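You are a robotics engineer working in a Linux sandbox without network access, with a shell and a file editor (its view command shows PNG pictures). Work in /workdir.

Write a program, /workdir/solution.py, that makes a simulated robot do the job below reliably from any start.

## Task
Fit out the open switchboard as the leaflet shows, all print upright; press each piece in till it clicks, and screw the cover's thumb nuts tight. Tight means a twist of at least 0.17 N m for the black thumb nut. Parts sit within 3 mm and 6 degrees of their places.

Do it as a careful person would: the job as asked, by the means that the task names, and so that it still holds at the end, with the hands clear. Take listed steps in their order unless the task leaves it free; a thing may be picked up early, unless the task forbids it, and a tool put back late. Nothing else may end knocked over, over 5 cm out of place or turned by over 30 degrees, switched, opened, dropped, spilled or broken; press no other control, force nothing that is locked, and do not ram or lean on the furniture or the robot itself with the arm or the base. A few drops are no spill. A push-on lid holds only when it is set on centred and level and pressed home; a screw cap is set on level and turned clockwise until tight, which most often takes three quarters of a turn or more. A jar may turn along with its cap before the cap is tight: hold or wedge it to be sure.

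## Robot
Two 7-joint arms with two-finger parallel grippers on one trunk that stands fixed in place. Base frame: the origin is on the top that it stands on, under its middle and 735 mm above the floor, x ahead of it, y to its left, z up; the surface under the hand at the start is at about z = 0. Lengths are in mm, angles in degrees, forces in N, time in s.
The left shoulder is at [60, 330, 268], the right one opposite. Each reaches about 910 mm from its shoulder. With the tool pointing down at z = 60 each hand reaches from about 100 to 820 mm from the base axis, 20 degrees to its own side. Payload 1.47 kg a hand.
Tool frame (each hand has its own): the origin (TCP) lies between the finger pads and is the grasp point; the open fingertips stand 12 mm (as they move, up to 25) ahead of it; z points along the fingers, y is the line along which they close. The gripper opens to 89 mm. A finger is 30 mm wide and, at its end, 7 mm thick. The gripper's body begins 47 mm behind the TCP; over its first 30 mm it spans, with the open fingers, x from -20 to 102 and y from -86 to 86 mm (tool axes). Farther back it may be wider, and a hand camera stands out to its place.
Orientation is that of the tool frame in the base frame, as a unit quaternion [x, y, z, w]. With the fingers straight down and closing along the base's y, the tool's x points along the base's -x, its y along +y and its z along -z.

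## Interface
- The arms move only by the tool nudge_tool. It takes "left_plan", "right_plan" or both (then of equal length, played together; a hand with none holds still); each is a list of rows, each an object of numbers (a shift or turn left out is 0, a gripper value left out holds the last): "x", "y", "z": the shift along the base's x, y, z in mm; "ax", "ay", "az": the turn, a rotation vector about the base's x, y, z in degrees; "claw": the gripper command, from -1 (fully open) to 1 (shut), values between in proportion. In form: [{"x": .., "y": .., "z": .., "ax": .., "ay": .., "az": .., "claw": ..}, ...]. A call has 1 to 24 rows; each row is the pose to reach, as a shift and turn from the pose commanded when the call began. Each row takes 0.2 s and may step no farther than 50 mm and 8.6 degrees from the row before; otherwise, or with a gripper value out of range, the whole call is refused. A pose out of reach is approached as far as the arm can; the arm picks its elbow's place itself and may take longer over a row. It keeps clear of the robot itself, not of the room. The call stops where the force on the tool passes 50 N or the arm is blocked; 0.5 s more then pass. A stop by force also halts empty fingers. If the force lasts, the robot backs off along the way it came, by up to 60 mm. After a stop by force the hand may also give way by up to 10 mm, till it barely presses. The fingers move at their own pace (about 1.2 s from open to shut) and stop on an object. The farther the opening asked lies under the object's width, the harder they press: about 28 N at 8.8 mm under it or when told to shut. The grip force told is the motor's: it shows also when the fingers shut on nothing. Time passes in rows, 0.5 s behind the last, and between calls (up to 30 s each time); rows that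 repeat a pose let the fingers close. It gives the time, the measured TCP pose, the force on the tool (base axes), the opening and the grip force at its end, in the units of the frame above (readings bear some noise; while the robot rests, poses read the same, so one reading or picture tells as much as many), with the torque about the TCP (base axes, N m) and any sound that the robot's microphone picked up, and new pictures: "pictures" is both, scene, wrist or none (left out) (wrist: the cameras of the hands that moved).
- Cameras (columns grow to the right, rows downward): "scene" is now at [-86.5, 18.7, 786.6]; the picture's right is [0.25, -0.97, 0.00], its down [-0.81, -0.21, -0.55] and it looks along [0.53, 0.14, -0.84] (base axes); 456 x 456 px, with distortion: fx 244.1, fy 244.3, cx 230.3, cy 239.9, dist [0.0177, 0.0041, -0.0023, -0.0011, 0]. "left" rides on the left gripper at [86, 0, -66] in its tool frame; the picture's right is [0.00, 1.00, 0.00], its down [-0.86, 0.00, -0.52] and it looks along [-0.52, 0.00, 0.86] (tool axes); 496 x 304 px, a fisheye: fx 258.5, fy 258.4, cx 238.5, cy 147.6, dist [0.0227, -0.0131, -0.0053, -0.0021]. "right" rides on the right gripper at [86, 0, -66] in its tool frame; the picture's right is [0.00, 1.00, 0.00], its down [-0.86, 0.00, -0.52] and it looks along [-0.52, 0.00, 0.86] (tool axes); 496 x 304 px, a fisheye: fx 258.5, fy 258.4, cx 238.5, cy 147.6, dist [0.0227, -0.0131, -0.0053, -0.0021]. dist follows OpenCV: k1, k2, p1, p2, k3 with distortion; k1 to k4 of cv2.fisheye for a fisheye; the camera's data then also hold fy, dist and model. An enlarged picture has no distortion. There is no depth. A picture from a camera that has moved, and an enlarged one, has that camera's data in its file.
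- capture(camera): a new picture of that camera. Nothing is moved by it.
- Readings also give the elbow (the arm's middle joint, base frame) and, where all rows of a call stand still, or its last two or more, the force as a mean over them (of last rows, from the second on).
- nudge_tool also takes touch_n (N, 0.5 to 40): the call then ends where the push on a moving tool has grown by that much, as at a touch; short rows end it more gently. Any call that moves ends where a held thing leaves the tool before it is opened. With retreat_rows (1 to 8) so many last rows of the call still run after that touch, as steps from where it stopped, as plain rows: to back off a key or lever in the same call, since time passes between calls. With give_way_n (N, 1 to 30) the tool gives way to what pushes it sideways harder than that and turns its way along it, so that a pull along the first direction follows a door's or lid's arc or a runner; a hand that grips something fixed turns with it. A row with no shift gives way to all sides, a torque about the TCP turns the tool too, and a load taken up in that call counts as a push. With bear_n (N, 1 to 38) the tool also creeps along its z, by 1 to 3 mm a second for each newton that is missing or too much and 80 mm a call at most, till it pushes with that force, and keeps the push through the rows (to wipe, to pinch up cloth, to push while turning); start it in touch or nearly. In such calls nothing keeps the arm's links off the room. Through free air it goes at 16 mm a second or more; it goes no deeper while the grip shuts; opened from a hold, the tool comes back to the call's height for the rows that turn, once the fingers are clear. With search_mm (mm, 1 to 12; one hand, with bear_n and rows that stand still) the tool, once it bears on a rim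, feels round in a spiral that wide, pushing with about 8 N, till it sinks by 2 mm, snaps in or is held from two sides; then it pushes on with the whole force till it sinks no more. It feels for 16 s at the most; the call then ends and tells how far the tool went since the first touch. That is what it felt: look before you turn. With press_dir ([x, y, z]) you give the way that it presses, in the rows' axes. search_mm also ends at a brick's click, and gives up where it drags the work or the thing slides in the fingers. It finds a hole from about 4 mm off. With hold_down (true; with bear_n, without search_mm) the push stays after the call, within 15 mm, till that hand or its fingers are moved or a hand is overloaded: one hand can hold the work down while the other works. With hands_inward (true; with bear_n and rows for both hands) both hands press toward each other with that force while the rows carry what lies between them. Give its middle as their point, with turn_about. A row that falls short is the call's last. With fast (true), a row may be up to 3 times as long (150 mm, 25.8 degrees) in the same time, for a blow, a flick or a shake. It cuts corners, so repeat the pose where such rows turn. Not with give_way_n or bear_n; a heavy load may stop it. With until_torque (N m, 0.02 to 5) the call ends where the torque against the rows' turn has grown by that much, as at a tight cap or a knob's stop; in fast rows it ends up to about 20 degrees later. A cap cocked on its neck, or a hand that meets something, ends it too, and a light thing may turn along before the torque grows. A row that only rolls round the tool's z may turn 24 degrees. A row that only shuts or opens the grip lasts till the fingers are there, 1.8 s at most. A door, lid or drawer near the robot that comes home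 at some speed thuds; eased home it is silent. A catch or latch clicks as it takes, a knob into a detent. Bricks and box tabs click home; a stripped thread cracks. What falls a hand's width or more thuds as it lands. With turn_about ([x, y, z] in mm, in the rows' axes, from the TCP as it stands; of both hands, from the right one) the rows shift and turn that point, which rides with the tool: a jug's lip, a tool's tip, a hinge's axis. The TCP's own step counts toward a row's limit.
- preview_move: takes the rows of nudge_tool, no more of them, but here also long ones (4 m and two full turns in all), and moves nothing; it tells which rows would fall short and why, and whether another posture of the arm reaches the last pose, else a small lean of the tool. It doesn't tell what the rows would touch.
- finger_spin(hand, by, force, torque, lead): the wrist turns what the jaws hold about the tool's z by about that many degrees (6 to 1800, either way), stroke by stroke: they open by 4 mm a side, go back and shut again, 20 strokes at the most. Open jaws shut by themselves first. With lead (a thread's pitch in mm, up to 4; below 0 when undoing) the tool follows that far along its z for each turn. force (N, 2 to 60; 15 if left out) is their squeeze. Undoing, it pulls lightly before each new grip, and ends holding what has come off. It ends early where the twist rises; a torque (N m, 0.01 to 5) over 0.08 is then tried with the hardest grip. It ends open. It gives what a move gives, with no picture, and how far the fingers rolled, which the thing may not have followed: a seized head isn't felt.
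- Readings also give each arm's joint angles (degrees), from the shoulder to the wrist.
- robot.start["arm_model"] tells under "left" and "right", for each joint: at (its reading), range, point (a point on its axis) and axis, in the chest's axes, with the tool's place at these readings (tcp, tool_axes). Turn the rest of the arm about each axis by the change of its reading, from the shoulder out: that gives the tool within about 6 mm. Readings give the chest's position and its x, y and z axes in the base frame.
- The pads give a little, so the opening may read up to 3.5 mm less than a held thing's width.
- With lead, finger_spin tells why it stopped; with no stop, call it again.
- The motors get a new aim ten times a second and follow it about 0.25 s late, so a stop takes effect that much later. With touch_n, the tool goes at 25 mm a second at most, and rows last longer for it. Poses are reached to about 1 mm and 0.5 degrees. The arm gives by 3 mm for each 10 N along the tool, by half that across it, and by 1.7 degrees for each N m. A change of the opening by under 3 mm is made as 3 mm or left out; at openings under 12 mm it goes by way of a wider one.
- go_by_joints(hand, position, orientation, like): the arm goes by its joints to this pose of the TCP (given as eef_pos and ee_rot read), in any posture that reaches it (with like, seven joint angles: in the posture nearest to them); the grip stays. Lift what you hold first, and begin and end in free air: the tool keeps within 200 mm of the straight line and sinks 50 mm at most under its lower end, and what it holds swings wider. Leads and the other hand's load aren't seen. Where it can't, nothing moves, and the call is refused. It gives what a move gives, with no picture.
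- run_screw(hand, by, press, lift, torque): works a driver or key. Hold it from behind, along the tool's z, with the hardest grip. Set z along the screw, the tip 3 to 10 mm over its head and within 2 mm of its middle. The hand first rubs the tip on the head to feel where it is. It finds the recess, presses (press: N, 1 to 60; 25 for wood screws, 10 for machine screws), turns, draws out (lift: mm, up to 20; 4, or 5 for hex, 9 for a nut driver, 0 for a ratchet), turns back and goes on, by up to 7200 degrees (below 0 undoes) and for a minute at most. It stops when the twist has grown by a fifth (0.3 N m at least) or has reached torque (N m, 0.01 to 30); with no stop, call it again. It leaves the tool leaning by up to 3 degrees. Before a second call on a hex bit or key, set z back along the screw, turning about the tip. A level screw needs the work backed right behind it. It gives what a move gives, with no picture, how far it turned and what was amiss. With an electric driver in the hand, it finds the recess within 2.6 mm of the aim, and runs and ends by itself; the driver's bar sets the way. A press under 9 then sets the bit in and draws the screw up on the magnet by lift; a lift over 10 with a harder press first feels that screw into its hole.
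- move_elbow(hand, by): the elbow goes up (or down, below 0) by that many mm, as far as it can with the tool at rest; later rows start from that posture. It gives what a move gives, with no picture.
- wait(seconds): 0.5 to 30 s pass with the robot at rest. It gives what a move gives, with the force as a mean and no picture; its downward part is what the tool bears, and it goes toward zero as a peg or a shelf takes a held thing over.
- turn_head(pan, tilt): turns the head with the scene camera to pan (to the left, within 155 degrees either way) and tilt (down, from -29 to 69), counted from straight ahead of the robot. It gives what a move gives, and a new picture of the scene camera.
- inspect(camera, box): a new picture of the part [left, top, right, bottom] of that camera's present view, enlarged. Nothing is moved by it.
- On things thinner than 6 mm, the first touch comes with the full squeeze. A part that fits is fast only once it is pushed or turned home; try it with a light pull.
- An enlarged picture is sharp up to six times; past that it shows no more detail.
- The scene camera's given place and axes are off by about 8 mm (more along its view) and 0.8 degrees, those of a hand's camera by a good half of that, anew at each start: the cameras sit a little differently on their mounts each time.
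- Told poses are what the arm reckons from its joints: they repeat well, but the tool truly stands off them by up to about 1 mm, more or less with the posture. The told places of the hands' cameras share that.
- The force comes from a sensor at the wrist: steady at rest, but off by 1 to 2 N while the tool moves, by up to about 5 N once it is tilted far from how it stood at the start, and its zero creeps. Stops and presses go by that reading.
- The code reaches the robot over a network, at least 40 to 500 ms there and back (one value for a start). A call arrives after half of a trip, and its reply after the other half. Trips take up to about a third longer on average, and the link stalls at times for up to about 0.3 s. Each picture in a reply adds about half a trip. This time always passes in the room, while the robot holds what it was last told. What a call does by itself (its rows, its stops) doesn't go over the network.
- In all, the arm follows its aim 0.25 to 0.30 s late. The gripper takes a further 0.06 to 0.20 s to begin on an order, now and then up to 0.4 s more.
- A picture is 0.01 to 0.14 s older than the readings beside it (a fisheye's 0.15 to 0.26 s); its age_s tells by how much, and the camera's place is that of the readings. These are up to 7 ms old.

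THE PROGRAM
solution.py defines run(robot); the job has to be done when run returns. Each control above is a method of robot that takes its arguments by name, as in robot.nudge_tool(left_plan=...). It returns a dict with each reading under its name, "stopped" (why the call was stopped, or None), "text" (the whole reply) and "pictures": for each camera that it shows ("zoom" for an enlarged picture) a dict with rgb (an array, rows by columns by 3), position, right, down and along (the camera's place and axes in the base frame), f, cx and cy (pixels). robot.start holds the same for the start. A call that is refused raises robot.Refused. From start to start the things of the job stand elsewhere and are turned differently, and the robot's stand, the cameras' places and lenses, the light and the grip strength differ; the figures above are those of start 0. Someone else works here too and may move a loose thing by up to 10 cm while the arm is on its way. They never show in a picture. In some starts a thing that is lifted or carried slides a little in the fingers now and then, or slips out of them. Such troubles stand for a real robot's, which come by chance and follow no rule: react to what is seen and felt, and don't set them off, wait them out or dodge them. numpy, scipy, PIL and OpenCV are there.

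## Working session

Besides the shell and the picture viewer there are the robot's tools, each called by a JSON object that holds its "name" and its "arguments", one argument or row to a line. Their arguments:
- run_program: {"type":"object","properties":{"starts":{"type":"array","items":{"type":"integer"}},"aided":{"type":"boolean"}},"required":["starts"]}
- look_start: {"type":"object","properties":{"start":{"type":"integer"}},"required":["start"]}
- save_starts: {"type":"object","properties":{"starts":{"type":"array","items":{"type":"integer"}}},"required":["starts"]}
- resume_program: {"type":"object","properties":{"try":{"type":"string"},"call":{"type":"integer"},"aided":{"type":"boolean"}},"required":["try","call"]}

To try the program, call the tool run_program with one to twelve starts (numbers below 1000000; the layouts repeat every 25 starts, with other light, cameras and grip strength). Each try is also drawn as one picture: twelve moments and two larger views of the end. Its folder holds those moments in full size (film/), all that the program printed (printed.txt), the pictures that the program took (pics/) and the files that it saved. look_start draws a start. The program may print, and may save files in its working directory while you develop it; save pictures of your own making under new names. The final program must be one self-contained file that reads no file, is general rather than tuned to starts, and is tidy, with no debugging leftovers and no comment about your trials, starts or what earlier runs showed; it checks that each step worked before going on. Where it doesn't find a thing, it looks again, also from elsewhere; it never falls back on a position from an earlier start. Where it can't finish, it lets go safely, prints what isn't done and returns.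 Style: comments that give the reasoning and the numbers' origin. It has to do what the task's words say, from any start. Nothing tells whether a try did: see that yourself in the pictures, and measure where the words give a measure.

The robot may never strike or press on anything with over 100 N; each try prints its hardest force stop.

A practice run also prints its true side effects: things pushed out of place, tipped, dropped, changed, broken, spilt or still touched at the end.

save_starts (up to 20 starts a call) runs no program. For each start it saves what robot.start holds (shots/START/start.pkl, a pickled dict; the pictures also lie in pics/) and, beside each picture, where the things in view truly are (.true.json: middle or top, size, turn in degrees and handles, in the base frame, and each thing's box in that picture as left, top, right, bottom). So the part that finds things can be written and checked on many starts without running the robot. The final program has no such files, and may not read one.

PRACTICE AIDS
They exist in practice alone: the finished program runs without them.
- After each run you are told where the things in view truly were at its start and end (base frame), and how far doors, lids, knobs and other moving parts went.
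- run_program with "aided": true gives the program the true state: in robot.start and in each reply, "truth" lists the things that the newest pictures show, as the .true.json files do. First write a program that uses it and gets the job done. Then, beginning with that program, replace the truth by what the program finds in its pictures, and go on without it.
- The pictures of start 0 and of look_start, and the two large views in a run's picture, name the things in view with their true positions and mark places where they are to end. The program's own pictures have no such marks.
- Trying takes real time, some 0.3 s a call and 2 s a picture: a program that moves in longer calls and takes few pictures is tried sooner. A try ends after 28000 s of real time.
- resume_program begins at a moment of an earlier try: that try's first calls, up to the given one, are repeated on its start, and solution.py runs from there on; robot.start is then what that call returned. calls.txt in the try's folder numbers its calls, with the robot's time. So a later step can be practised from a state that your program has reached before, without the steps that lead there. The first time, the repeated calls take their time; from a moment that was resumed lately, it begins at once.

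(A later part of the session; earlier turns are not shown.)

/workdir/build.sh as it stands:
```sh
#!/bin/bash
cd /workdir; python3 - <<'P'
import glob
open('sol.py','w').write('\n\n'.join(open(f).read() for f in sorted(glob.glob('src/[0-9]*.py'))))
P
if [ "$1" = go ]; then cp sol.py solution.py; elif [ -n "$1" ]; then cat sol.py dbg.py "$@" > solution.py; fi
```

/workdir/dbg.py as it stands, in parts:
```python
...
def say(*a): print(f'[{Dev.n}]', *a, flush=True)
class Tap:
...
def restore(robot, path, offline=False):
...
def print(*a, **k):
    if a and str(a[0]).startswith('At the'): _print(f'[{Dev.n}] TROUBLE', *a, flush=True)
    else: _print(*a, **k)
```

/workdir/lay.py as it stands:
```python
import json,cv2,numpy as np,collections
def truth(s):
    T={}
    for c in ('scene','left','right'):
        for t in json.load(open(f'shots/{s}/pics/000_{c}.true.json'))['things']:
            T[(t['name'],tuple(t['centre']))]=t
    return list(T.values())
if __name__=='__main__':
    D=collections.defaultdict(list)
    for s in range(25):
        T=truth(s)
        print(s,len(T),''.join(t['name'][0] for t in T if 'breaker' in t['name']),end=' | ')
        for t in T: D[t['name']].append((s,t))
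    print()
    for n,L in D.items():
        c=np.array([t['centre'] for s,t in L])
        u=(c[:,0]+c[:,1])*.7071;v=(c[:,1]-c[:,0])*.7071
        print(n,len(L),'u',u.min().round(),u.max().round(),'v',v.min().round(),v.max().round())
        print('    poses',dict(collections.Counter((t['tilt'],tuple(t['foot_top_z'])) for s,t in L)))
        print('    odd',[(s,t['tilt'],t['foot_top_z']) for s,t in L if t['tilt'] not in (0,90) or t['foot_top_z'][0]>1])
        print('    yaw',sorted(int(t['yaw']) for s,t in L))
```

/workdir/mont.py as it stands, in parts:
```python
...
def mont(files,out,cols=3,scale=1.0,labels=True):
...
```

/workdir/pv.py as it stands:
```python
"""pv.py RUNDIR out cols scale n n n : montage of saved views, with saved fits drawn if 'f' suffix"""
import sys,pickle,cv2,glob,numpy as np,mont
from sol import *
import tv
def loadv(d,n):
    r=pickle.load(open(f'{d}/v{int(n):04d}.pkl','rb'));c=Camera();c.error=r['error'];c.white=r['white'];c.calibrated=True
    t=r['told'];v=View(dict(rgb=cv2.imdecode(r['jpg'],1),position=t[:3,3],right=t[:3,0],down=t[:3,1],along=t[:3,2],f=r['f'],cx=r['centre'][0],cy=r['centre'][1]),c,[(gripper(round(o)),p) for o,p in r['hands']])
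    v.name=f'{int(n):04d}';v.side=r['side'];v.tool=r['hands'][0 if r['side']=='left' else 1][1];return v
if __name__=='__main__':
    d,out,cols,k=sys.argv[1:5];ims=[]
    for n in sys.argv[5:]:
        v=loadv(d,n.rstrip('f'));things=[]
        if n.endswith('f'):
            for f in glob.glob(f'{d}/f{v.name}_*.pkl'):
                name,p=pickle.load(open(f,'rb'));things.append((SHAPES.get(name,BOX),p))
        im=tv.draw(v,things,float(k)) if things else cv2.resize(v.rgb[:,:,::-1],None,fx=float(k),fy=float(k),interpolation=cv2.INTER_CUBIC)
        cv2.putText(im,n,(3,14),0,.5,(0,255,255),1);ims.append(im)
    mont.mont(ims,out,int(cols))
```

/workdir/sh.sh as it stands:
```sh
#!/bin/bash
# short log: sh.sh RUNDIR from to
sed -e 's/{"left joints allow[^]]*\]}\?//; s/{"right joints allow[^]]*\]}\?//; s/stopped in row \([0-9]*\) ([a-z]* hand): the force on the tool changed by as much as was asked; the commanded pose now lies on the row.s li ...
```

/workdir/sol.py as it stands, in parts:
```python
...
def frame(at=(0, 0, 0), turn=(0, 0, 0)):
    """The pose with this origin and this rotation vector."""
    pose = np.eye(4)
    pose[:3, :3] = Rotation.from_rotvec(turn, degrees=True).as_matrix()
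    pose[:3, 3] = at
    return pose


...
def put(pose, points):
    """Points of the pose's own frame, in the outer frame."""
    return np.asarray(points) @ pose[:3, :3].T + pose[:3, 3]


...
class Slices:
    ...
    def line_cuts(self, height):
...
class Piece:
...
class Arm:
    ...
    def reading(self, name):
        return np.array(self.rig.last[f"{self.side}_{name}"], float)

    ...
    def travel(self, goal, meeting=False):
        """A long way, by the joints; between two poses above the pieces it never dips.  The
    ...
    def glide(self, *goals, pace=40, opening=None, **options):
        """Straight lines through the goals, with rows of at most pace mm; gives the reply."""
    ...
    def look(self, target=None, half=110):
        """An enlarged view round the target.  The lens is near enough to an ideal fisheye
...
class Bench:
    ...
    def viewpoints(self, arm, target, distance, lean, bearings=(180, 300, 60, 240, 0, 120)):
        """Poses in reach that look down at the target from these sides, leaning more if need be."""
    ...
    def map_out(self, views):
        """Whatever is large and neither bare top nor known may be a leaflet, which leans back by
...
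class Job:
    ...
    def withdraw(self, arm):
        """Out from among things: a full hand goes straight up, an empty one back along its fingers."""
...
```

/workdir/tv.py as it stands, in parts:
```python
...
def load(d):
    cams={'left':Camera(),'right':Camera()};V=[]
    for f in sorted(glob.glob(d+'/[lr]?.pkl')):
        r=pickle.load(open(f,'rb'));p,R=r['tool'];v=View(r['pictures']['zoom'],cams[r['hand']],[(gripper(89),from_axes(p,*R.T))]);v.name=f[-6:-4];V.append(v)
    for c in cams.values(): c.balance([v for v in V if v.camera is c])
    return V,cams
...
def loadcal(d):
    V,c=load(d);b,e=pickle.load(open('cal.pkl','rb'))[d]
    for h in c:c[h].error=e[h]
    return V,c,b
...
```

```bash
cd /workdir && for s in 1 3 6; do ./sh.sh runs/022_start$s 41 56 200 | grep -v "search \|   sight e\|miss" | cut -c1-170; done; ./sh.sh runs/022_start4 89 108 200 | grep -v "search \|miss" | cut -c1-170
```

```text
[41]   t92 nudge_ l {'open': 24.0} [693.7 365.3 134.4] [ 130.1 -131.9  134.4] F [0.0, 0.2, -0.1] o 23.8 g 0.0  
[43]   t97 nudge_ l {'touch_n': 8} [693.4 365.6  34.3] [ 130.1 -131.5   34.3] F [-0.1, 0.0, 0.3] o 23.8 g 0.0  
[44]   t99 nudge_ l {'open': 0.0} [693.3 365.6  34.3] [ 130.  -131.4   34.3] F [-0.1, 0.1, 0.3] o 9.9 g 27.6  
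[45]   t100 nudge_ l  [693.7 366.1 134.4] [ 130.6 -131.3  134.4] F [0.0, 0.5, -0.2] o 9.9 g 27.9  
[45] INSERT entry plate real 173 cpu 24
[46]   t106 go_by_ l  [443.7 431.1 134.7] [ -0.5  91.3 134.7] F [0.1, 0.4, 0.0] o 9.9 g 27.7  
      sight 0.82 1.26 0.87 1.28 [ 1.8  0.1 -0.5] [-0.8 -1.3  0. ]
[47]    fit aim box 0.65 shift [-0.6 -0.   0.3] turn [0.  0.  0.1]
[48]   t110 nudge_ l {'touch_n': 8} [443.8 430.3  90.8] [-1.  90.6 90.8] F [0.0, 0.3, -0.1] o 9.9 g 28.0  
      sight 0.83 1.26 0.88 1.29 [ 2.   0.3 -0.2] [-0.9 -1.  -0. ]
[49]    fit aim box 0.68 shift [-0.2  0.4 -0.3] turn [ 0. -0.  0.]
[50]   t112 nudge_ l {'touch_n': 8} [443.5 431.4  91.1] [-0.4 91.6 91.1] F [0.0, 0.3, -0.2] o 9.9 g 28.1  
[51]   t113 nudge_ l {'touch_n': 5} [443.9 432.   85. ] [ 0.3 91.8 85. ] F [0.5, 0.9, -0.2] o 9.9 g 27.8 stopped in row 1 (left hand): TOUCH 
[52]   t129 nudge_ l {'bear_n': 8, 'search_mm': 2} [444.2 432.2  53.2] [ 0.7 91.7 53.2] F [0.6, 0.0, 0.8] o 9.9 g 28.4 stopped in row 12 (left hand): it sank and bears ag
[53]   t132 nudge_ l {'bear_n': 10, 'give_way_n': 2} [444.3 432.4  53.1] [ 0.9 91.8 53.1] F [-0.9, -0.1, 9.7] o 9.9 g 27.7  
[54]   t134 nudge_ l {'bear_n': 1, 'give_way_n': 1} [443.9 432.   53.3] [ 0.3 91.8 53.3] F [0.4, 0.4, 0.9] o 9.9 g 27.7  
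[55]   t136 nudge_ l {'open': 19.0} [443.9 431.9  53.3] [ 0.2 91.7 53.3] F [-0.2, 0.3, -0.1] o 19.5 g 0.0  
[56]   t137 nudge_ l  [442.1 431.4 133.6] [ -1.4  92.6 133.6] F [0.0, 0.0, -0.2] o 19.5 g 0.0  
[41]   t87 nudge_ l {'open': 24.0} [724.3 404.7 133.8] [ 177.9 -127.   133.8] F [-0.2, -0.2, 0.4] o 23.7 g 0.1  
[43]   t92 nudge_ l {'touch_n': 8} [725.4 404.6  34.7] [ 178.6 -127.8   34.7] F [-0.2, 0.0, 0.3] o 23.7 g 0.0  
[44]   t94 nudge_ l {'open': 0.0} [725.4 404.5  34.5] [ 178.5 -127.9   34.5] F [-0.4, -0.2, 0.2] o 10.0 g 27.8  
[45]   t96 nudge_ l  [726.  404.6 135. ] [ 179.  -128.2  135. ] F [-0.1, 0.2, -0.3] o 10.0 g 28.2  
[45] INSERT entry plate real 171 cpu 23
[46]   t99 go_by_ l  [444.  433.5 134.7] [  0.   91.6 134.7] F [0.0, 0.1, -0.2] o 10.0 g 28.2  
      sight 0.85 1.29 0.9 1.33 [-0.9 -0.1 -1.2] [-0.1 -1.2  0.2]
[47]    fit aim box 0.65 shift [ 0.3  0.3 -0.5] turn [0.  0.  0.1]
[48]   t103 nudge_ l {'touch_n': 8} [444.  432.3  90.9] [-0.8 90.7 90.9] F [-0.1, 0.1, -0.1] o 10.0 g 27.8  
      sight 0.82 1.27 0.86 1.29 [-1.2 -0.  -0.8] [ 0.1 -1.   0.1]
[49]    fit aim box 0.66 shift [ 0.2 -0.  -0.1] turn [-0. -0.  0.]
[50]   t104 nudge_ l {'touch_n': 8} [443.5 433.3  90.6] [-0.5 91.8 90.6] F [-0.3, 0.0, 0.3] o 10.0 g 27.7  
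[51]   t105 nudge_ l {'touch_n': 5} [443.8 433.1  86.6] [-0.4 91.4 86.6] F [-0.7, -0.3, 1.1] o 10.0 g 27.7 stopped in row 1 (left hand): TOUCH 
[52]   t110 nudge_ l {'bear_n': 8, 'search_mm': 2} [443.9 432.5  52.5] [-0.7 90.9 52.5] F [-0.2, 0.3, 1.2] o 10.0 g 28.1 stopped in row 12 (left hand): it sank and bears 
[53]   t113 nudge_ l {'bear_n': 10, 'give_way_n': 2} [444.2 432.5  52.3] [-0.5 90.7 52.3] F [-1.7, -0.1, 10.6] o 10.0 g 28.0  
[54]   t115 nudge_ l {'bear_n': 1, 'give_way_n': 1} [443.  432.5  52.6] [-1.4 91.6 52.6] F [0.1, 0.3, 1.4] o 10.0 g 27.7  
[55]   t116 nudge_ l {'open': 19.0} [442.9 432.5  52.6] [-1.4 91.6 52.6] F [0.1, 0.5, 0.3] o 19.6 g 0.2  
[56]   t118 nudge_ l  [442.2 431.1 134.4] [ -2.9  91.2 134.4] F [-0.3, 0.3, 0.2] o 19.2 g 0.2  
[41]   t80 nudge_ l {'open': 24.0} [665.  264.4 134.2] [  38.4 -182.9  134.2] F [0.2, -0.4, 0.0] o 23.7 g 0.1  
[43]   t85 nudge_ l {'touch_n': 8} [666.1 264.8  34.2] [  39.4 -183.4   34.2] F [0.0, -0.5, -0.1] o 23.7 g 0.1  
[44]   t87 nudge_ l {'open': 0.0} [666.  264.8  34.3] [  39.4 -183.3   34.3] F [0.0, -0.3, 0.1] o 10.0 g 27.9  
[45]   t88 nudge_ l  [665.4 265.2 135.1] [  39.2 -182.6  135.1] F [-0.1, -0.8, 0.2] o 10.0 g 27.4  
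[45] INSERT entry plate real 156 cpu 18
[46]   t93 go_by_ l  [444.4 430.5 134.1] [ -0.2  90.5 134.1] F [0.0, -0.4, -0.3] o 10.0 g 27.8  
      sight 0.87 1.31 0.9 1.34 [1.1 0.5 0.4] [-0.7 -0.4 -0.4]
[47]    fit aim box 0.67 shift [ 1.3  0.1 -0.3] turn [ 0.  -0.   0.1]
[48]   t97 nudge_ l {'touch_n': 8} [444.  432.   90.4] [ 0.6 91.9 90.4] F [0.1, -0.4, -0.5] o 10.0 g 27.7  
      sight 0.87 1.32 0.9 1.34 [0.9 0.7 0.1] [-0.8 -0.6 -0.3]
[49]    fit aim box 0.71 shift [-0.3  0.1 -0.1] turn [ 0.  -0.  -0.1]
[50]   t98 nudge_ l {'touch_n': 8} [444.7 430.9  90.4] [ 0.3 90.6 90.4] F [-0.1, -0.6, -0.3] o 10.0 g 27.6  
[51]   t99 nudge_ l {'touch_n': 5} [444.4 431.   86.7] [ 0.2 90.9 86.7] F [-0.3, -0.6, 0.8] o 10.0 g 28.2 stopped in row 1 (left hand): TOUCH 
[52]   t119 nudge_ l {'bear_n': 8, 'search_mm': 2} [445.  432.5  52. ] [ 1.7 91.5 52. ] F [4.7, -2.7, 8.4] o 10.0 g 27.6  {'the left tool went since the first touch': [-0
[53]   t121 nudge_ l {'bear_n': 10, 'give_way_n': 2} [445.2 432.5  52. ] [ 1.8 91.4 52. ] F [0.1, -1.9, 10.9] o 10.0 g 27.4  
[54]   t124 nudge_ l {'bear_n': 1, 'give_way_n': 1} [445.3 432.2  52.3] [ 1.7 91.1 52.3] F [1.0, -0.3, 0.6] o 10.0 g 27.6  
[55]   t125 nudge_ l {'open': 19.0} [445.2 432.2  52.2] [ 1.6 91.2 52.2] F [0.1, 0.0, 0.3] o 19.2 g 0.1  
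[56]   t126 nudge_ l  [444.5 431.8 134.4] [  0.8  91.4 134.4] F [-0.3, -0.4, -0.1] o 19.2 g 0.1  
[89]    fit insert entry plate 0.78 shift [ 0.4  0.4 -1.3] turn [-0.7 -1.4  0.2]
[89] PICK cover left [739.  613.9  11. ] score 1.80 merit 0.80 w 8 o 22 z [  0.   0. -10.]
[90]   t202 go_by_ l  [652.8 620.3 133.4] [278.9  76.9 133.4] F [0.8, 0.6, -0.2] o 19.1 g 0.0  
[91]   t204 nudge_ l {'open': 22.0} [653.  620.  133.7] [278.9  76.6 133.7] F [0.2, 0.3, 0.1] o 22.3 g 0.1  
[93]   t209 nudge_ l {'touch_n': 8} [652.  620.6  29. ] [278.6  77.7  29. ] F [0.8, 0.6, 0.4] o 22.3 g 0.1  
[94]   t211 nudge_ l {'open': 0.0} [651.8 620.5  28.9] [278.4  77.8  28.9] F [0.2, 0.1, 0.1] o 7.9 g 27.4  
[95]   t213 nudge_ l  [651.  620.4 128.9] [277.7  78.3 128.9] F [0.3, 0.2, -2.6] o 7.9 g 27.7  
[95] INSERT cover real 405 cpu 21
      sight 0.85 1.3 0.87 1.32 [ 0.7 -0.5 -0.5] [0.2 0.1 0.1]
[96]    sight cover 0.45 col 0.93 tool on piece [0. 0. 0.] [0. 0. 0.]
[97]   t214 go_by_ l  [600.1 519.1 128.9] [170.1  42.6 128.9] F [0.8, 0.7, -2.2] o 7.9 g 27.8  
[98]   t216 go_by_ l  [510.7 455.6 128.7] [ 62.   60.8 128.7] F [0.5, 0.6, -2.3] o 7.9 g 28.1  
      sight 0.3 0.73 0.83 1.21 [-1.4  0.2 10.1] [-0.2 -7.  -0. ]
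[99]    sight cover 0.84 col 0.95 tool on piece [-0.5 -0.2 -2.3] [0.2 7.  0. ]
[99]    fit aim box 0.69 shift [-0.1 -0.1 -0. ] turn [-0. -0.  0.]
[100]   t219 nudge_ l {'touch_n': 8} [514.1 457.1 106.9] [ 65.5  59.4 106.9] F [0.5, 0.3, -2.2] o 7.9 g 28.9  
      sight 0.8 1.27 0.81 1.27 [ 0.5  0.3 -0.3] [-0.1  0.   0.1]
[101]    sight cover 0.78 col 0.94 tool on piece [-0.5 -0.2 -2.3] [0.2 7.  0. ]
[101]    fit aim box 0.74 shift [0.7 0.  0.1] turn [-0. -0. -0.]
[102]   t220 nudge_ l {'touch_n': 8} [514.2 457.3 106.2] [ 65.7  59.5 106.2] F [0.9, 0.2, -2.1] o 7.9 g 27.6  
[103]   t222 nudge_ l {'touch_n': 5} [514.1 457.6  84. ] [65.8 59.8 84. ] F [1.0, 0.5, -1.2] o 7.9 g 27.5 stopped in row 1 (left hand): TOUCH 
[104]   t224 nudge_ l {'bear_n': 10, 'give_way_n': 2} [514.2 457.5  83.8] [65.8 59.7 83.8] F [0.3, 0.9, 7.1] o 7.9 g 27.5  
[105]   t226 nudge_ l {'bear_n': 1, 'give_way_n': 1} [512.1 456.9  84.1] [63.9 60.7 84.1] F [0.4, 0.8, -1.9] o 7.9 g 27.9  
[106]   t228 nudge_ l {'open': 17.0} [512.2 457.1  84.2] [64.1 60.8 84.2] F [0.5, 0.5, -0.1] o 17.6 g 0.1  
[107]   t229 nudge_ l  [518.1 464.2 153.5] [ 73.3  61.6 153.5] F [0.3, 0.5, 0.1] o 17.6 g 0.1  
[108]    fit insert cover 0.66 shift [-0.7  0.3  2.3] turn [-0.1 -0.1 -0.1]
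[108] PICK nut left [514.3 586.2   8.5] score 2.00 merit 1.00 w 25 o 39 z [  0.  -0. -10.]
```

```bash
cd /workdir && ls runs/022_start3/s00[3-6]*; sed -n 44,48p runs/022_start3/calls.txt | cut -c1-200; cat > x2.py <<'E'
def run(robot):
    robot = Tap(robot)
    job = restore(robot, '/workdir/runs/022_start3/s0044.pkl')
    arm = job.rig.left; bench = job.bench
    try:
        job.withdraw(arm)
        seat = bench.seat('entry plate')
        tool = seat @ arm.hold.pose
        arm.travel(frame(Z * 80) @ tool)
        arm.glide(frame(Z * 40) @ tool)
        R = job.rig.right
        for bearing in (-45, -80):
            for p in itertools.islice(bench.viewpoints(R, put(seat, Z * 30), 330, 55, (bearing,)), 1):
                R.travel(p, meeting=True); R.look(put(seat, Z * 30), 45)
        arm.look(put(seat, (40, 0, 35)), 42); arm.look(put(seat, (-40, 0, 35)), 42)
        for dx, dy in ((-2.5, 0), (-1.5, 0), (-.5, 0), (.5, 0), (1.5, 0), (-.5, -1.5), (-.5, 1.5)):
            off = frame(seat[:3, :3] @ [dx, dy, 0])
            arm.glide(off @ frame(Z * 60) @ tool); arm.glide(off @ frame(Z * 40) @ tool, pace=5)
            say('TRY', dx, dy)
            for z in (37, 35, 33, 31, 29, 26):
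                r = arm.glide(off @ frame(Z * z) @ tool, pace=1)
                if abs(arm.reading('ft_force')[2]) > 9: break
            arm.glide(frame(Z * 20) @ arm.pose)
    except Exception: traceback.print_exc(file=sys.stdout)
    print(' ' * 2100)
E
./build.sh x2.py
```

```text
runs/022_start3/s0039.pkl
runs/022_start3/s0044.pkl
runs/022_start3/s0057.pkl
runs/022_start3/s0062.pkl
44 93.9 s nudge_tool
45 95.7 s nudge_tool
46 99.3 s go_by_joints
47 99.5 s inspect
48 102.6 s nudge_tool
```

{"name": "resume_program", "arguments": {
  "try": "022_start3",
  "call": 44
}}

```text
start 3: the program ran to its end; ended at 184 s after 68 calls; force stops 0; side effects: db entry is still touched; picture: runs/023_start3/film.png
truly, at the start (base frame, mm): grey front cover middle [743.0, 614.0, 11.0], turned 138.0 degrees; cable entry plate middle [726.0, 403.0, 17.0], turned 175.0 degrees; red main switch middle [563.0, 148.0, 18.0], turned -17.0 degrees; black leakage switch middle [320.0, 58.0, 18.0], turned -123.0 degrees; surge protector base middle [151.0, 121.0, 18.0], turned -131.0 degrees; orange surge cartridge middle [317.0, -109.0, 7.0], turned -118.0 degrees; orange surge cartridge middle [403.0, -12.0, 7.0], turned 97.0 degrees; green circuit breaker middle [429.0, 19.0, 38.0], turned 45.0 degrees; green circuit breaker middle [267.0, 225.0, 38.0], turned 46.0 degrees; blue circuit breaker middle [463.0, 60.0, 38.0], turned 35.0 degrees; yellow circuit breaker middle [513.0, 77.0, 38.0], turned 36.0 degrees; blue circuit breaker middle [428.0, 193.0, 38.0], turned 61.0 degrees; yellow circuit breaker middle [392.0, 147.0, 38.0], turned 24.0 degrees; blue neutral bar middle [635.0, 293.0, 5.0], turned 4.0 degrees; green earth bar middle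 [546.0, 243.0, 5.0], turned 34.0 degrees; black thumb nut middle [723.0, 233.0, 9.0], turned -101.0 degrees
truly, at the end (base frame, mm): grey front cover middle [743.0, 614.0, 11.0], turned 138.0 degrees; cable entry plate middle [442.0, 434.0, 80.0], turned 45.0 degrees; red main switch middle [563.0, 148.0, 18.0], turned -17.0 degrees; black leakage switch middle [320.0, 58.0, 18.0], turned -123.0 degrees; surge protector base middle [151.0, 121.0, 18.0], turned -131.0 degrees; orange surge cartridge middle [317.0, -109.0, 7.0], turned -118.0 degrees; orange surge cartridge middle [403.0, -12.0, 7.0], turned 97.0 degrees; green circuit breaker middle [429.0, 19.0, 38.0], turned 45.0 degrees; green circuit breaker middle [267.0, 225.0, 38.0], turned 46.0 degrees; blue circuit breaker middle [463.0, 60.0, 38.0], turned 35.0 degrees; yellow circuit breaker middle [513.0, 77.0, 38.0], turned 36.0 degrees; blue circuit breaker middle [428.0, 193.0, 38.0], turned 61.0 degrees; yellow circuit breaker middle [392.0, 147.0, 38.0], turned 24.0 degrees; blue neutral bar middle [635.0, 293.0, 5.0], turned 4.0 degrees; green earth bar middle [546.0, 243.0, 5.0], turned 34.0 degrees; black thumb nut middle [723.0, 233.0, 9.0], turned -101.0 degrees
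3] o 10.0 g 27.4  
[109]   t180 nudge_ l  [443.6 432.9  83.3] [-0.7 91.4 83.3] F [2.5, -2.0, 0.6] o 10.0 g 27.7  
[110]   t182 nudge_ l  [443.5 433.1  82. ] [-0.6 91.6 82. ] F [2.3, -3.3, 1.6] o 10.0 g 28.2  
[111]   t183 nudge_ l  [443.3 433.2  78.8] [-0.7 91.9 78.8] F [3.9, -3.3, 1.8] o 10.0 g 28.1  
[112]   t184 nudge_ l  [440.3 435.   96.6] [-1.5 95.3 96.6] F [0.0, -0.2, 0.1] o 10.0 g 28.5
```

```bash
cd /workdir && ./sh.sh runs/023_start3 0 200 200 | cut -c1-130 | sed 's/nudge_ l  \[[^]]*\]//; s/ o 10.*//' | tr '\n' ' ' | sed 's/TRY/\nTRY/g' | tr -s ' '; ls runs/023_start3/v*; python3 pv.py runs/023_start3 v/a.png 4 1 $(ls runs/023_start3/v*.pkl | sed 's/.*v0*//; s/.pkl//')
```

```text
[45] t96 [ 179.1 -128.2 135. ] F [-0.1, 0.2, -0.3] [46] t99 go_by_ l [444.1 432.9 131.6] [ -0.3 91.1 131.6] F [0.0, 0.1, -0.1] [47] t100 [-0.1 90.7 92.9] F [-0.2, 0.0, 0.2] [48] t103 go_by_ r [536.4 275.1 204.2] [-46.6 -85.8 204.2] F [-0.5, 0.2, -1.8] o 88.8 g 0.1 [50] t106 go_by_ r [472. 272.5 226.7] [-94. -42.1 226.7] F [-0.2, 0.2, -1.3] o 88.8 g 0.1 [54] t108 [ -3.1 91.3 111.6] F [0.1, 0.0, 0.1] [55] t110 [-2.4 90.9 92.6] F [0.2, -0.2, 0.1] [55] 
TRY -2.5 0 [56] t111 [-2.2 91. 89.4] F [-0.1, 0.1, 0.1] [57] t112 [-3.9 90.5 87.5] F [-0.2, 0.5, 1.2] [58] t114 [-1.8 91.4 85.3] F [1.5, 2.1, 0.5] [59] t115 [-1.7 91. 83.7] F [1.8, 2.9, 0.9] [60] t117 [-1.9 91.2 81.7] F [3.1, 3.3, 1.2] [61] t118 [-1.7 90.7 79.5] F [3.7, 5.4, 2.2] [62] t119 [-5.5 90.7 96. ] F [0.0, 0.4, 0.1] [63] t120 [ -1.8 91.2 112.4] F [-0.2, -0.1, 0.1] [64] t122 [-1.2 91.2 93.1] F [-0.1, 0.2, 0.1] [64] 
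TRY -1.5 0 [65] t123 [-2.9 90.7 88.2] F [0.0, 0.1, 0.1] [66] t124 [-1. 91.2 88.3] F [0.0, 0.2, 0.2] [67] t126 [-1.5 90.4 84.9] F [0.6, 0.8, 0.2] [68] t127 [-1.9 91.1 84.1] F [2.0, 1.6, 0.7] [69] t128 [-1.6 91.5 80.1] F [0.8, 1.4, 0.5] [70] t130 [-1.4 90.8 78.4] F [0.7, 2.4, 1.1] [71] t131 [-2.3 90.5 98. ] F [0.1, 0.0, 0.0] [72] t132 [ -1. 91.2 112.4] F [0.4, 0.0, 0.1] [73] t134 [-0.7 90.7 92.1] F [-0.1, -0.1, 0.1] [73] 
TRY -0.5 0 [74] t135 [-0.9 91.1 89.4] F [0.1, 0.2, 0.1] [75] t136 [-1. 91.2 87.5] F [0.4, 0.2, 0.1] [76] t138 [-0.8 91. 84.8] F [-0.2, -0.1, 0.3] [77] t139 [-0.8 91.2 83.9] F [-0.1, 0.2, 0.4] [78] t140 [-0.2 91.1 80.5] F [0.3, 0.2, -0.1] [79] t141 [-0.7 91.2 78. ] F [-0.1, 0.3, 0.1] [80] t142 [-1.4 91.5 98.4] F [0.2, 0.1, 0.2] [81] t143 [ 0.7 90.4 112.2] F [0.1, 0.1, 0.3] [82] t145 [ 0.1 90.7 91.9] F [0.0, 0.1, 0.4] [82] 
TRY 0.5 0 [83] t146 [-0.2 91.9 89.8] F [0.3, 0.0, 0.4] [84] t148 [ 0. 90.9 87. ] F [0.2, -0.1, 0.3] [85] t149 [ 1.4 90.4 87.2] F [-0.5, 0.3, 3.9] [86] t151 [ 1.6 90.2 86.7] F [-3.1, -0.7, 12.1] [87] t152 [ -1.2 91.7 100.8] F [0.2, 0.0, 0.1] [88] t152 [ 1.8 90.9 112.5] F [-0.1, 0.3, 0.1] [89] t154 [ 1.2 91.1 91.5] F [0.1, 0.2, 0.3] [89] 
TRY 1.5 0 [90] t156 [ 0.5 90.7 89.6] F [-0.2, -0.1, 0.1] [91] t157 [ 1.7 91.4 87.5] F [0.0, 0.2, 0.4] [92] t158 [ 1.7 90.5 87. ] F [-0.2, 0.1, 3.9] [93] t160 [ 2.6 90.2 86.7] F [-2.3, -0.6, 10.1] [94] t161 [ -0.3 91.4 100.8] F [0.0, 0.3, 0.4] [95] t162 [ -0.6 89.1 112.9] F [-0.2, 0.3, 0.4] [96] t164 [-0.7 89.4 92. ] F [0.0, 0.2, 0.3] [96] 
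TRY -0.5 -1.5 [97] t165 [-0.5 89.2 89.7] F [-0.1, -0.1, 0.6] [98] t166 [-0.5 89.2 86.8] F [-0.1, 0.4, 0.7] [99] t168 [-1. 90.2 85.4] F [-1.2, 0.6, 1.0] [100] t169 [-0.9 90.8 82.5] F [-3.3, 2.3, 1.5] [101] t170 [-0.8 90.6 81.3] F [-3.9, 3.6, 1.8] [102] t172 [-0.5 90.7 78.8] F [-5.7, 5.0, 2.8] [103] t172 [-1.5 87.2 98.5] F [0.1, 0.1, 0.2] [104] t173 [ -0.1 92.6 112.6] F [0.3, 0.3, 0.5] [105] t175 [-0.7 91.9 91.4] F [0.0, 0.3, 0.6] [105] 
TRY -0.5 1.5 [106] t176 [-1. 92.6 90.1] F [-0.2, -0.3, 0.5] [107] t178 [-1.1 92.4 86. ] F [-0.2, 0.3, 0.4] [108] t179 [-1. 92.4 86.3] F [0.2, 0.3, 0.3] [109] t180 [-0.7 91.4 83.3] F [2.5, -2.0, 0.6] [110] t182 [-0.6 91.6 82. ] F [2.3, -3.3, 1.6] [111] t183 [-0.7 91.9 78.8] F [3.9, -3.3, 1.8] [112] t184 [-1.5 95.3 96.6] F [0.0, -0.2, 0.1] runs/023_start3/v0049.pkl
runs/023_start3/v0051.pkl
runs/023_start3/v0052.pkl
runs/023_start3/v0053.pkl
```

View /workdir/v/a.png

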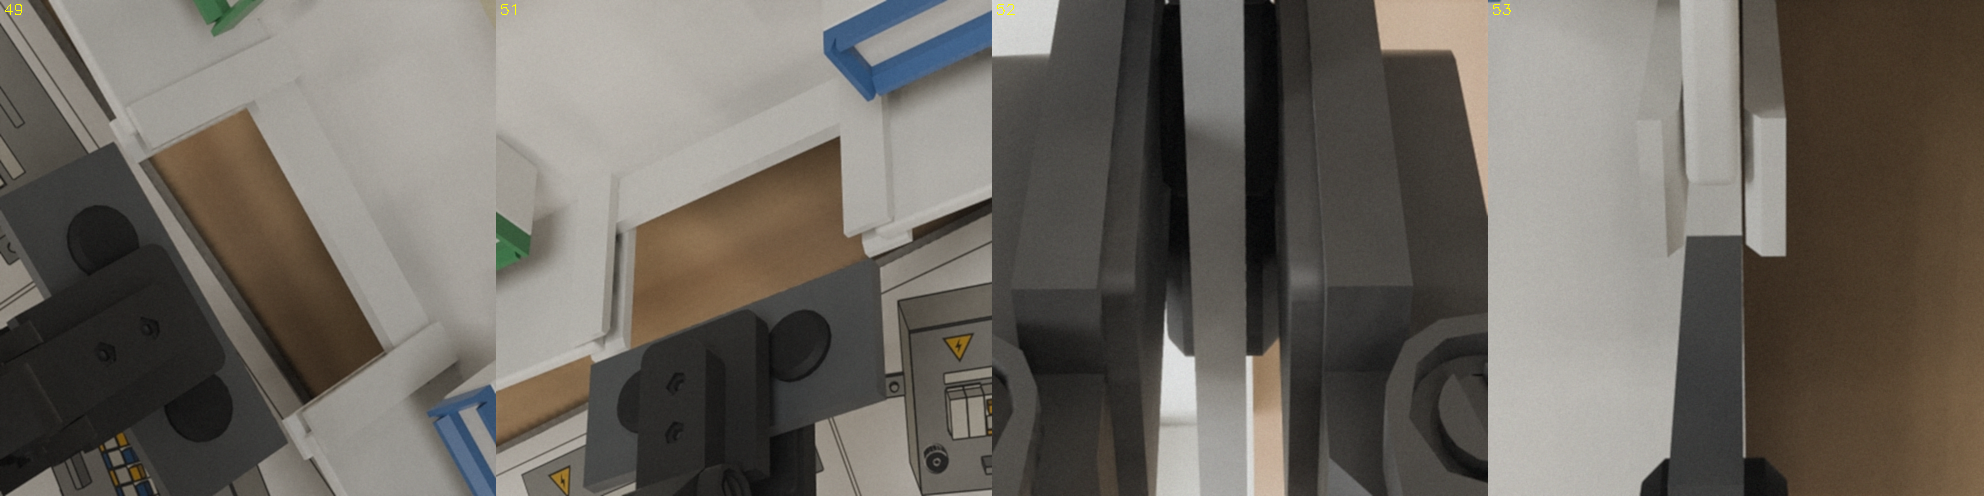

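```bash
cd /workdir && cat > t18.py <<'E'
from tv import *
class R: pass
ims=[]
for s in (1,3,8,6,11,7):
    rb=R(); rb.start=pickle.load(open(f'shots/{s}/start.pkl','rb'))
    job=Job(rb); b=job.bench
    V,c,b.box=loadcal(f'runs/012_start{s}')
    b.loose=[Piece(k,p) for k,p in pickle.load(open(f'v/found{s}.pkl','rb'))]
    b.map_out(V);sl=b.slices
    t=time.time()
    L=np.max([sl.line_cuts(h).max(0) for h in (6,12,18,24)],0)
    tops=sl.tops(b.known)
    im=np.dstack([np.clip(L*255,0,255)]*3).astype(np.uint8)
    im[~b.top]=(60,0,0);im[tops>0]=(0,90,0)
    im[(L>.75)&b.top&(tops==0)]=(0,0,255)
    print(time.time()-t)
    ims.append(cv2.resize(im[::-1][60:480,40:520],None,fx=1.3,fy=1.3))
mont.mont(ims,'v/a.png',3)
E
python3 t18.py
```

```text
0.9633955955505371
0.9507651329040527
0.9242916107177734
0.8986880779266357
0.8808314800262451
0.8783788681030273
```

View /workdir/v/a.png

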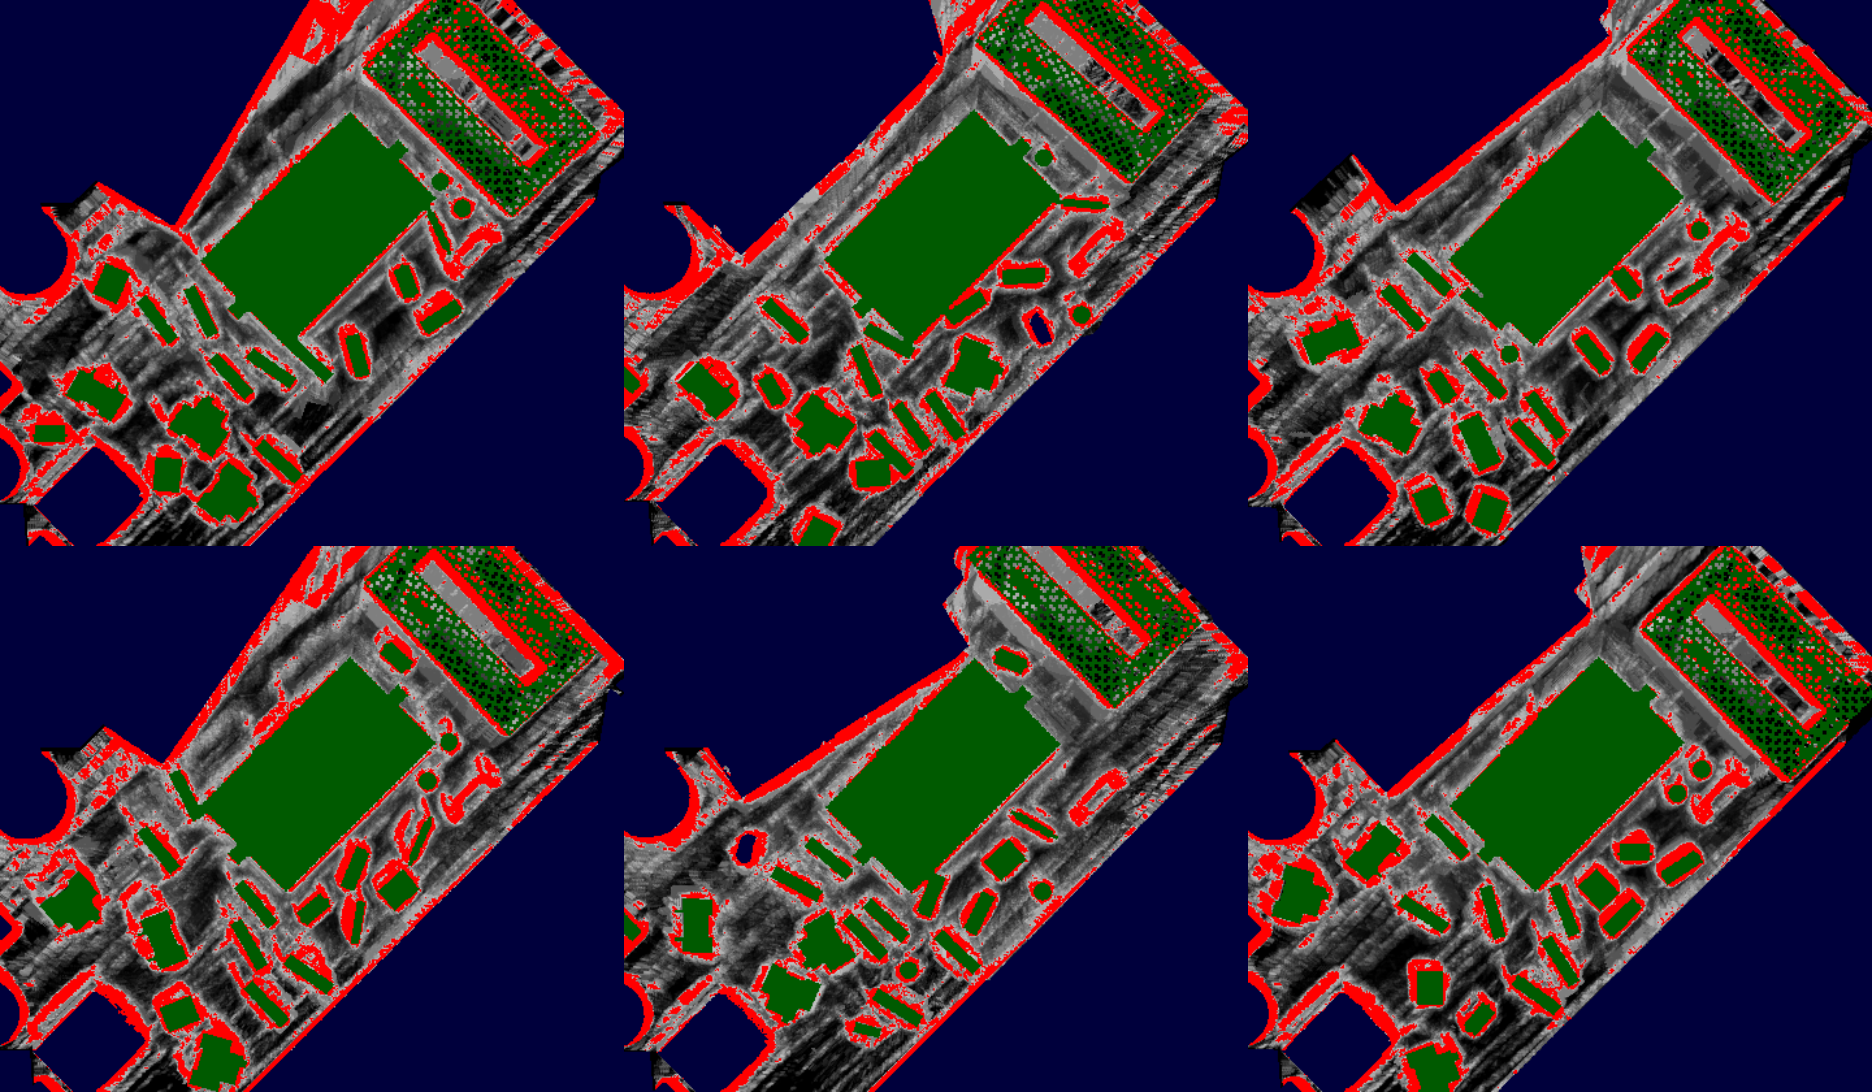

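```bash
cd /workdir && for s in 1 3 4 6; do ./sh.sh runs/022_start$s 0 999 400 | grep "^\[.*\(finger l\|fit insert nut\|bear_n': 3,\)" | sed "s/{'by.*lead': 1}//; s/ F .* g [0-9.]*//" | cut -c1-170; done; ./sh.sh runs/022_start6 152 184 200 | grep -v "miss\|search "
```

```text
[89]   t194 nudge_ l {'bear_n': 3, 'give_way_n': 2} [371.2 295.2  97.8] [-147.8   46.2   97.8]  
[90]   t256 finger l  [373.1 296.8  94.3] [-145.3   46.    94.3]  {'fingers rolled': 930.0, 'strokes': 6}
[91]   t319 finger l  [373.2 296.7  92.3] [-145.3   45.9   92.3]  {'fingers rolled': 940.0, 'strokes': 6}
[92]   t356 finger l  [373.6 296.8  91.7] [-144.9   45.7   91.7] the twist at the wrist rose to the torque asked for {'fingers rolled': 314.0, 'strokes': 4}
[95]    fit insert nut 0.80 shift [ 0.7 -0.4 -1. ] turn [ 0.1 -0.9  0. ]
[108]   t386 nudge_ l {'bear_n': 3, 'give_way_n': 2} [579.6 502.2  96.2] [146.   45.6  96.2]  
[109]   t448 finger l  [579.4 502.4  93.5] [146.   45.9  93.5]  {'fingers rolled': 910.0, 'strokes': 6}
[110]   t511 finger l  [579.6 502.7  93.1] [146.3  46.   93.1]  {'fingers rolled': 930.0, 'strokes': 6}
[111]   t549 finger l  [579.9 502.4  92.9] [146.3  45.6  92.9] the twist at the wrist rose to the torque asked for {'fingers rolled': 322.0, 'strokes': 4}
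[114]    fit insert nut 0.89 shift [-0.4 -0.   0.1] turn [-0.2 -0.5 -0. ]
[90]   t180 nudge_ l {'bear_n': 3, 'give_way_n': 2} [373.3 297.3  95.6] [-146.3   45.2   95.6]  
[91]   t246 finger l  [373.  296.9  91.7] [-146.8   45.2   91.7]  {'fingers rolled': 1080.0, 'strokes': 7}
[92]   t309 finger l  [373.2 296.9  88.5] [-146.6   45.    88.5]  {'fingers rolled': 970.0, 'strokes': 6}
[93]   t333 finger l  [373.  296.8  88.3] [-146.8   45.1   88.3] the twist at the wrist rose to the torque asked for {'fingers rolled': 146.0, 'strokes': 3}
[96]    fit insert nut 0.83 shift [ 1.3 -0.4 -0.6] turn [ 0.2 -0.1  0. ]
[120]   t384 nudge_ l {'bear_n': 3, 'give_way_n': 2} [579.6 503.8  96.4] [145.6  45.4  96.4]  
[121]   t446 finger l  [578.8 503.9  94.2] [145.1  46.1  94.2]  {'fingers rolled': 910.0, 'strokes': 6}
[122]   t508 finger l  [578.9 504.2  91.9] [145.4  46.2  91.9]  {'fingers rolled': 930.0, 'strokes': 6}
[123]   t553 finger l  [578.6 504.7  91.1] [145.6  46.8  91.1] the twist at the wrist rose to the torque asked for {'fingers rolled': 309.0, 'strokes': 5}
[126]    fit insert nut 0.85 shift [-0.8  0.5 -0.1] turn [ 0.2 -0.1 -0. ]
[121]   t250 nudge_ l {'bear_n': 3, 'give_way_n': 2} [373.9 296.4  96.4] [-147.3   44.8   96.4]  
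[122]   t311 finger l  [373.9 296.5  93. ] [-147.2   44.8   93. ]  {'fingers rolled': 930.0, 'strokes': 6}
[123]   t372 finger l  [373.8 296.6  90.4] [-147.2   45.    90.4]  {'fingers rolled': 940.0, 'strokes': 6}
[124]   t408 finger l  [374.2 297.2  89.7] [-146.5   45.1   89.7] the twist at the wrist rose to the torque asked for {'fingers rolled': 322.0, 'strokes': 4}
[127]    fit insert nut 0.82 shift [ 1.1 -0.4  0.3] turn [ 0.1 -0.5 -0. ]
[140]   t432 nudge_ l {'bear_n': 3, 'give_way_n': 2} [581.2 504.   95.8] [146.1  45.2  95.8]  
[141]   t495 finger l  [580.9 502.9  93.5] [145.1  44.7  93.5]  {'fingers rolled': 940.0, 'strokes': 6}
[142]   t559 finger l  [581.2 503.   92.5] [145.4  44.5  92.5]  {'fingers rolled': 900.0, 'strokes': 6}
[143]   t596 finger l  [580.6 502.9  91.6] [144.9  44.9  91.6] the twist at the wrist rose to the torque asked for {'fingers rolled': 322.0, 'strokes': 4}
[146]    fit insert nut 0.82 shift [1.4 0.4 0.6] turn [-0.6 -0.2  0. ]
[89]   t179 nudge_ l {'bear_n': 3, 'give_way_n': 2} [374.3 296.   95.8] [-144.8   45.    95.8]  
[90]   t240 finger l  [374.6 295.9  93. ] [-144.7   44.7   93. ]  {'fingers rolled': 930.0, 'strokes': 6}
[91]   t302 finger l  [374.7 295.7  90.4] [-144.8   44.5   90.4]  {'fingers rolled': 940.0, 'strokes': 6}
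[92]   t339 finger l  [374.3 295.9  89. ] [-144.9   44.9   89. ] the twist at the wrist rose to the torque asked for {'fingers rolled': 290.0, 'strokes': 4}
[95]    fit insert nut 0.85 shift [ 0.8 -0.6  0.6] turn [-0.3 -0.2  0. ]
[108]   t365 nudge_ l {'bear_n': 3, 'give_way_n': 2} [580.6 502.3  96.1] [146.9  45.   96.1]  
[109]   t428 finger l  [581.1 503.   94.4] [147.8  45.1  94.4]  {'fingers rolled': 910.0, 'strokes': 6}
[110]   t489 finger l  [581.3 503.2  92.6] [148.   45.1  92.6]  {'fingers rolled': 930.0, 'strokes': 6}
[111]   t527 finger l  [581.1 502.3  91. ] [147.3  44.6  91. ] the twist at the wrist rose to the torque asked for {'fingers rolled': 323.0, 'strokes': 4}
[114]    fit insert nut 0.92 shift [0.8 0.1 0.5] turn [-0.2 -0.   0. ]
[152]    fit insert blank 0.76 shift [ 1.8 -0.5  0.9] turn [-0.5 -1.1  0.2]
[152] PICK blank left [629.1 546.5   8.5] score 0.23 merit -0.02 w 23.0 o 30.0 z [-2.8  2.5 -9.3]
[153]   t617 go_by_ l  [672.  506.9 132.1] [214.8 -16.4 132.1] F [0.3, -0.5, 0.2] o 54.0 g 0.0  
[154]   t618 nudge_ l {'open': 30.0} [672.  507.  132.2] [214.9 -16.3 132.2] F [0.1, -0.7, 0.1] o 30.0 g 0.0  
[156]   t624 nudge_ l {'touch_n': 8} [641.8 536.   30.4] [214.   25.6  30.4] F [-0.3, -0.5, -0.1] o 30.0 g 0.0  
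[157]   t626 nudge_ l {'open': 0.0} [642.  535.9  30.8] [214.1  25.3  30.8] F [-0.4, -0.3, 0.8] o 23.3 g 28.1  
[158]   t627 nudge_ l  [641.9 536.4 130.4] [214.4  25.8 130.4] F [0.1, -0.5, 0.6] o 22.9 g 28.0  
[158] PUTDOWN
      sight 0.51 0.92 0.63 0.99 [ 4.1 -0.2 -0.8] [0.  4.2 0.2]
[159]    sight blank 0.68 col 0.83 tool on piece [-3.6  0.2  1.1] [-0.  -4.2 -0.2]
[160]   t631 go_by_ r  [ 354.7 -330.1  353.8] [-601.4 -383.8  353.8] F [-0.1, 0.2, -0.1] o 31.8 g 0.2  
[161]   t633 go_by_ l  [346.8  81.  130. ] [-316.3  -87.6  130. ] F [0.2, -0.7, 0.3] o 22.9 g 27.7  
[162]   t638 nudge_ l {'touch_n': 4} [349.5  81.4  31.8] [-314.1  -89.2   31.8] F [0.0, 0.2, 1.2] o 22.9 g 28.1 stopped in row 3 (left hand): TOUCH 
[163]   t639 nudge_ l {'open': 32.0} [349.5  81.4  31.7] [-314.1  -89.2   31.7] F [0.1, -0.2, 0.2] o 31.8 g 0.0  
[164]   t641 nudge_ l  [348.8  31.9 131.5] [-349.6 -123.7  131.5] F [0.2, -0.3, 0.1] o 31.8 g 0.0  
[164] PICK blank right [349.6  96.5   8.5] score 0.61 merit -0.09 w 23.0 o 30.0 z [-0.   6.7 -7.4]
[165]   t645 go_by_ l  [456.2 473.  380.7] [ 38.2 112.2 380.7] F [-0.1, -0.3, 0.0] o 31.8 g 0.1  
[166]   t651 go_by_ r  [349.    1.  127.8] [-371.3 -145.7  127.8] F [-0.8, -0.6, -2.8] o 31.8 g 0.0  
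[167]   t652 nudge_ r {'open': 30.0} [349.2   1.1 127.8] [-371.1 -145.8  127.8] F [-1.0, -0.9, -2.6] o 28.9 g 0.2  
[169]   t660 nudge_ r {'touch_n': 8} [348.6  88.5  31.4] [-309.7  -83.5   31.4] F [-1.2, -0.8, -3.0] o 28.9 g 0.1  
[170]   t661 nudge_ r {'open': 0.0} [348.5  88.5  31.3] [-309.8  -83.5   31.3] F [-1.0, -0.6, -2.9] o 0.0 g 21.8  
[170] TROUBLE At the blank the fingers stopped at 0.0 mm on the blank
[171]   t662 nudge_ r {'open': 9.0} [348.5  88.5  31.2] [-309.8  -83.5   31.2] F [-1.0, -0.8, -2.9] o 10.0 g 0.0  
[172]   t665 nudge_ r  [348.4   2.7 127.3] [-370.5 -144.1  127.3] F [-1.0, -0.7, -2.8] o 10.0 g 0.0  
[172] LOOKAROUND [348.1  89.8  30.6]
[173]   t668 go_by_ l  [381.8 122.5 306.4] [-262.2  -83.   306.4] F [0.2, -0.1, 0.1] o 31.8 g 0.1  
[175]   t671 go_by_ l  [327.  132.1 306.2] [-294.2  -37.4  306.2] F [0.0, -0.2, 0.0] o 31.8 g 0.0  
[177]   t674 go_by_ r  [ 355.1 -330.1  354.6] [-601.1 -384.1  354.6] F [0.0, 0.0, -0.6] o 10.0 g 0.0  
[178]   t680 go_by_ l  [301.5  82.4 306.8] [-347.4  -54.6  306.8] F [-0.3, -0.6, 0.2] o 31.8 g 0.0  
[180]   t683 go_by_ l  [340.9  42.2 306.6] [-347.9 -110.8  306.6] F [0.0, -0.3, 0.0] o 31.8 g 0.0  
[182]   t686 go_by_ l  [391.   68.2 307.4] [-294.1 -127.9  307.4] F [-0.1, -0.4, 0.0] o 31.8 g 0.1  
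[183]    check blank 0.08 col 0.02 [-0.2 -0.6  0. ] [-0.  -0.   2.6]
[183] PICK blank right [330.1 146.    8.5] score 2.00 merit 1.00 w 23.0 o 37.0 z [ -0.  -0. -10.]
[184]   t690 go_by_ l  [456.1 473.1 380.7] [ 38.2 112.4 380.7] F [-0.4, -0.4, 0.0] o 31.8 g 0.0  
```

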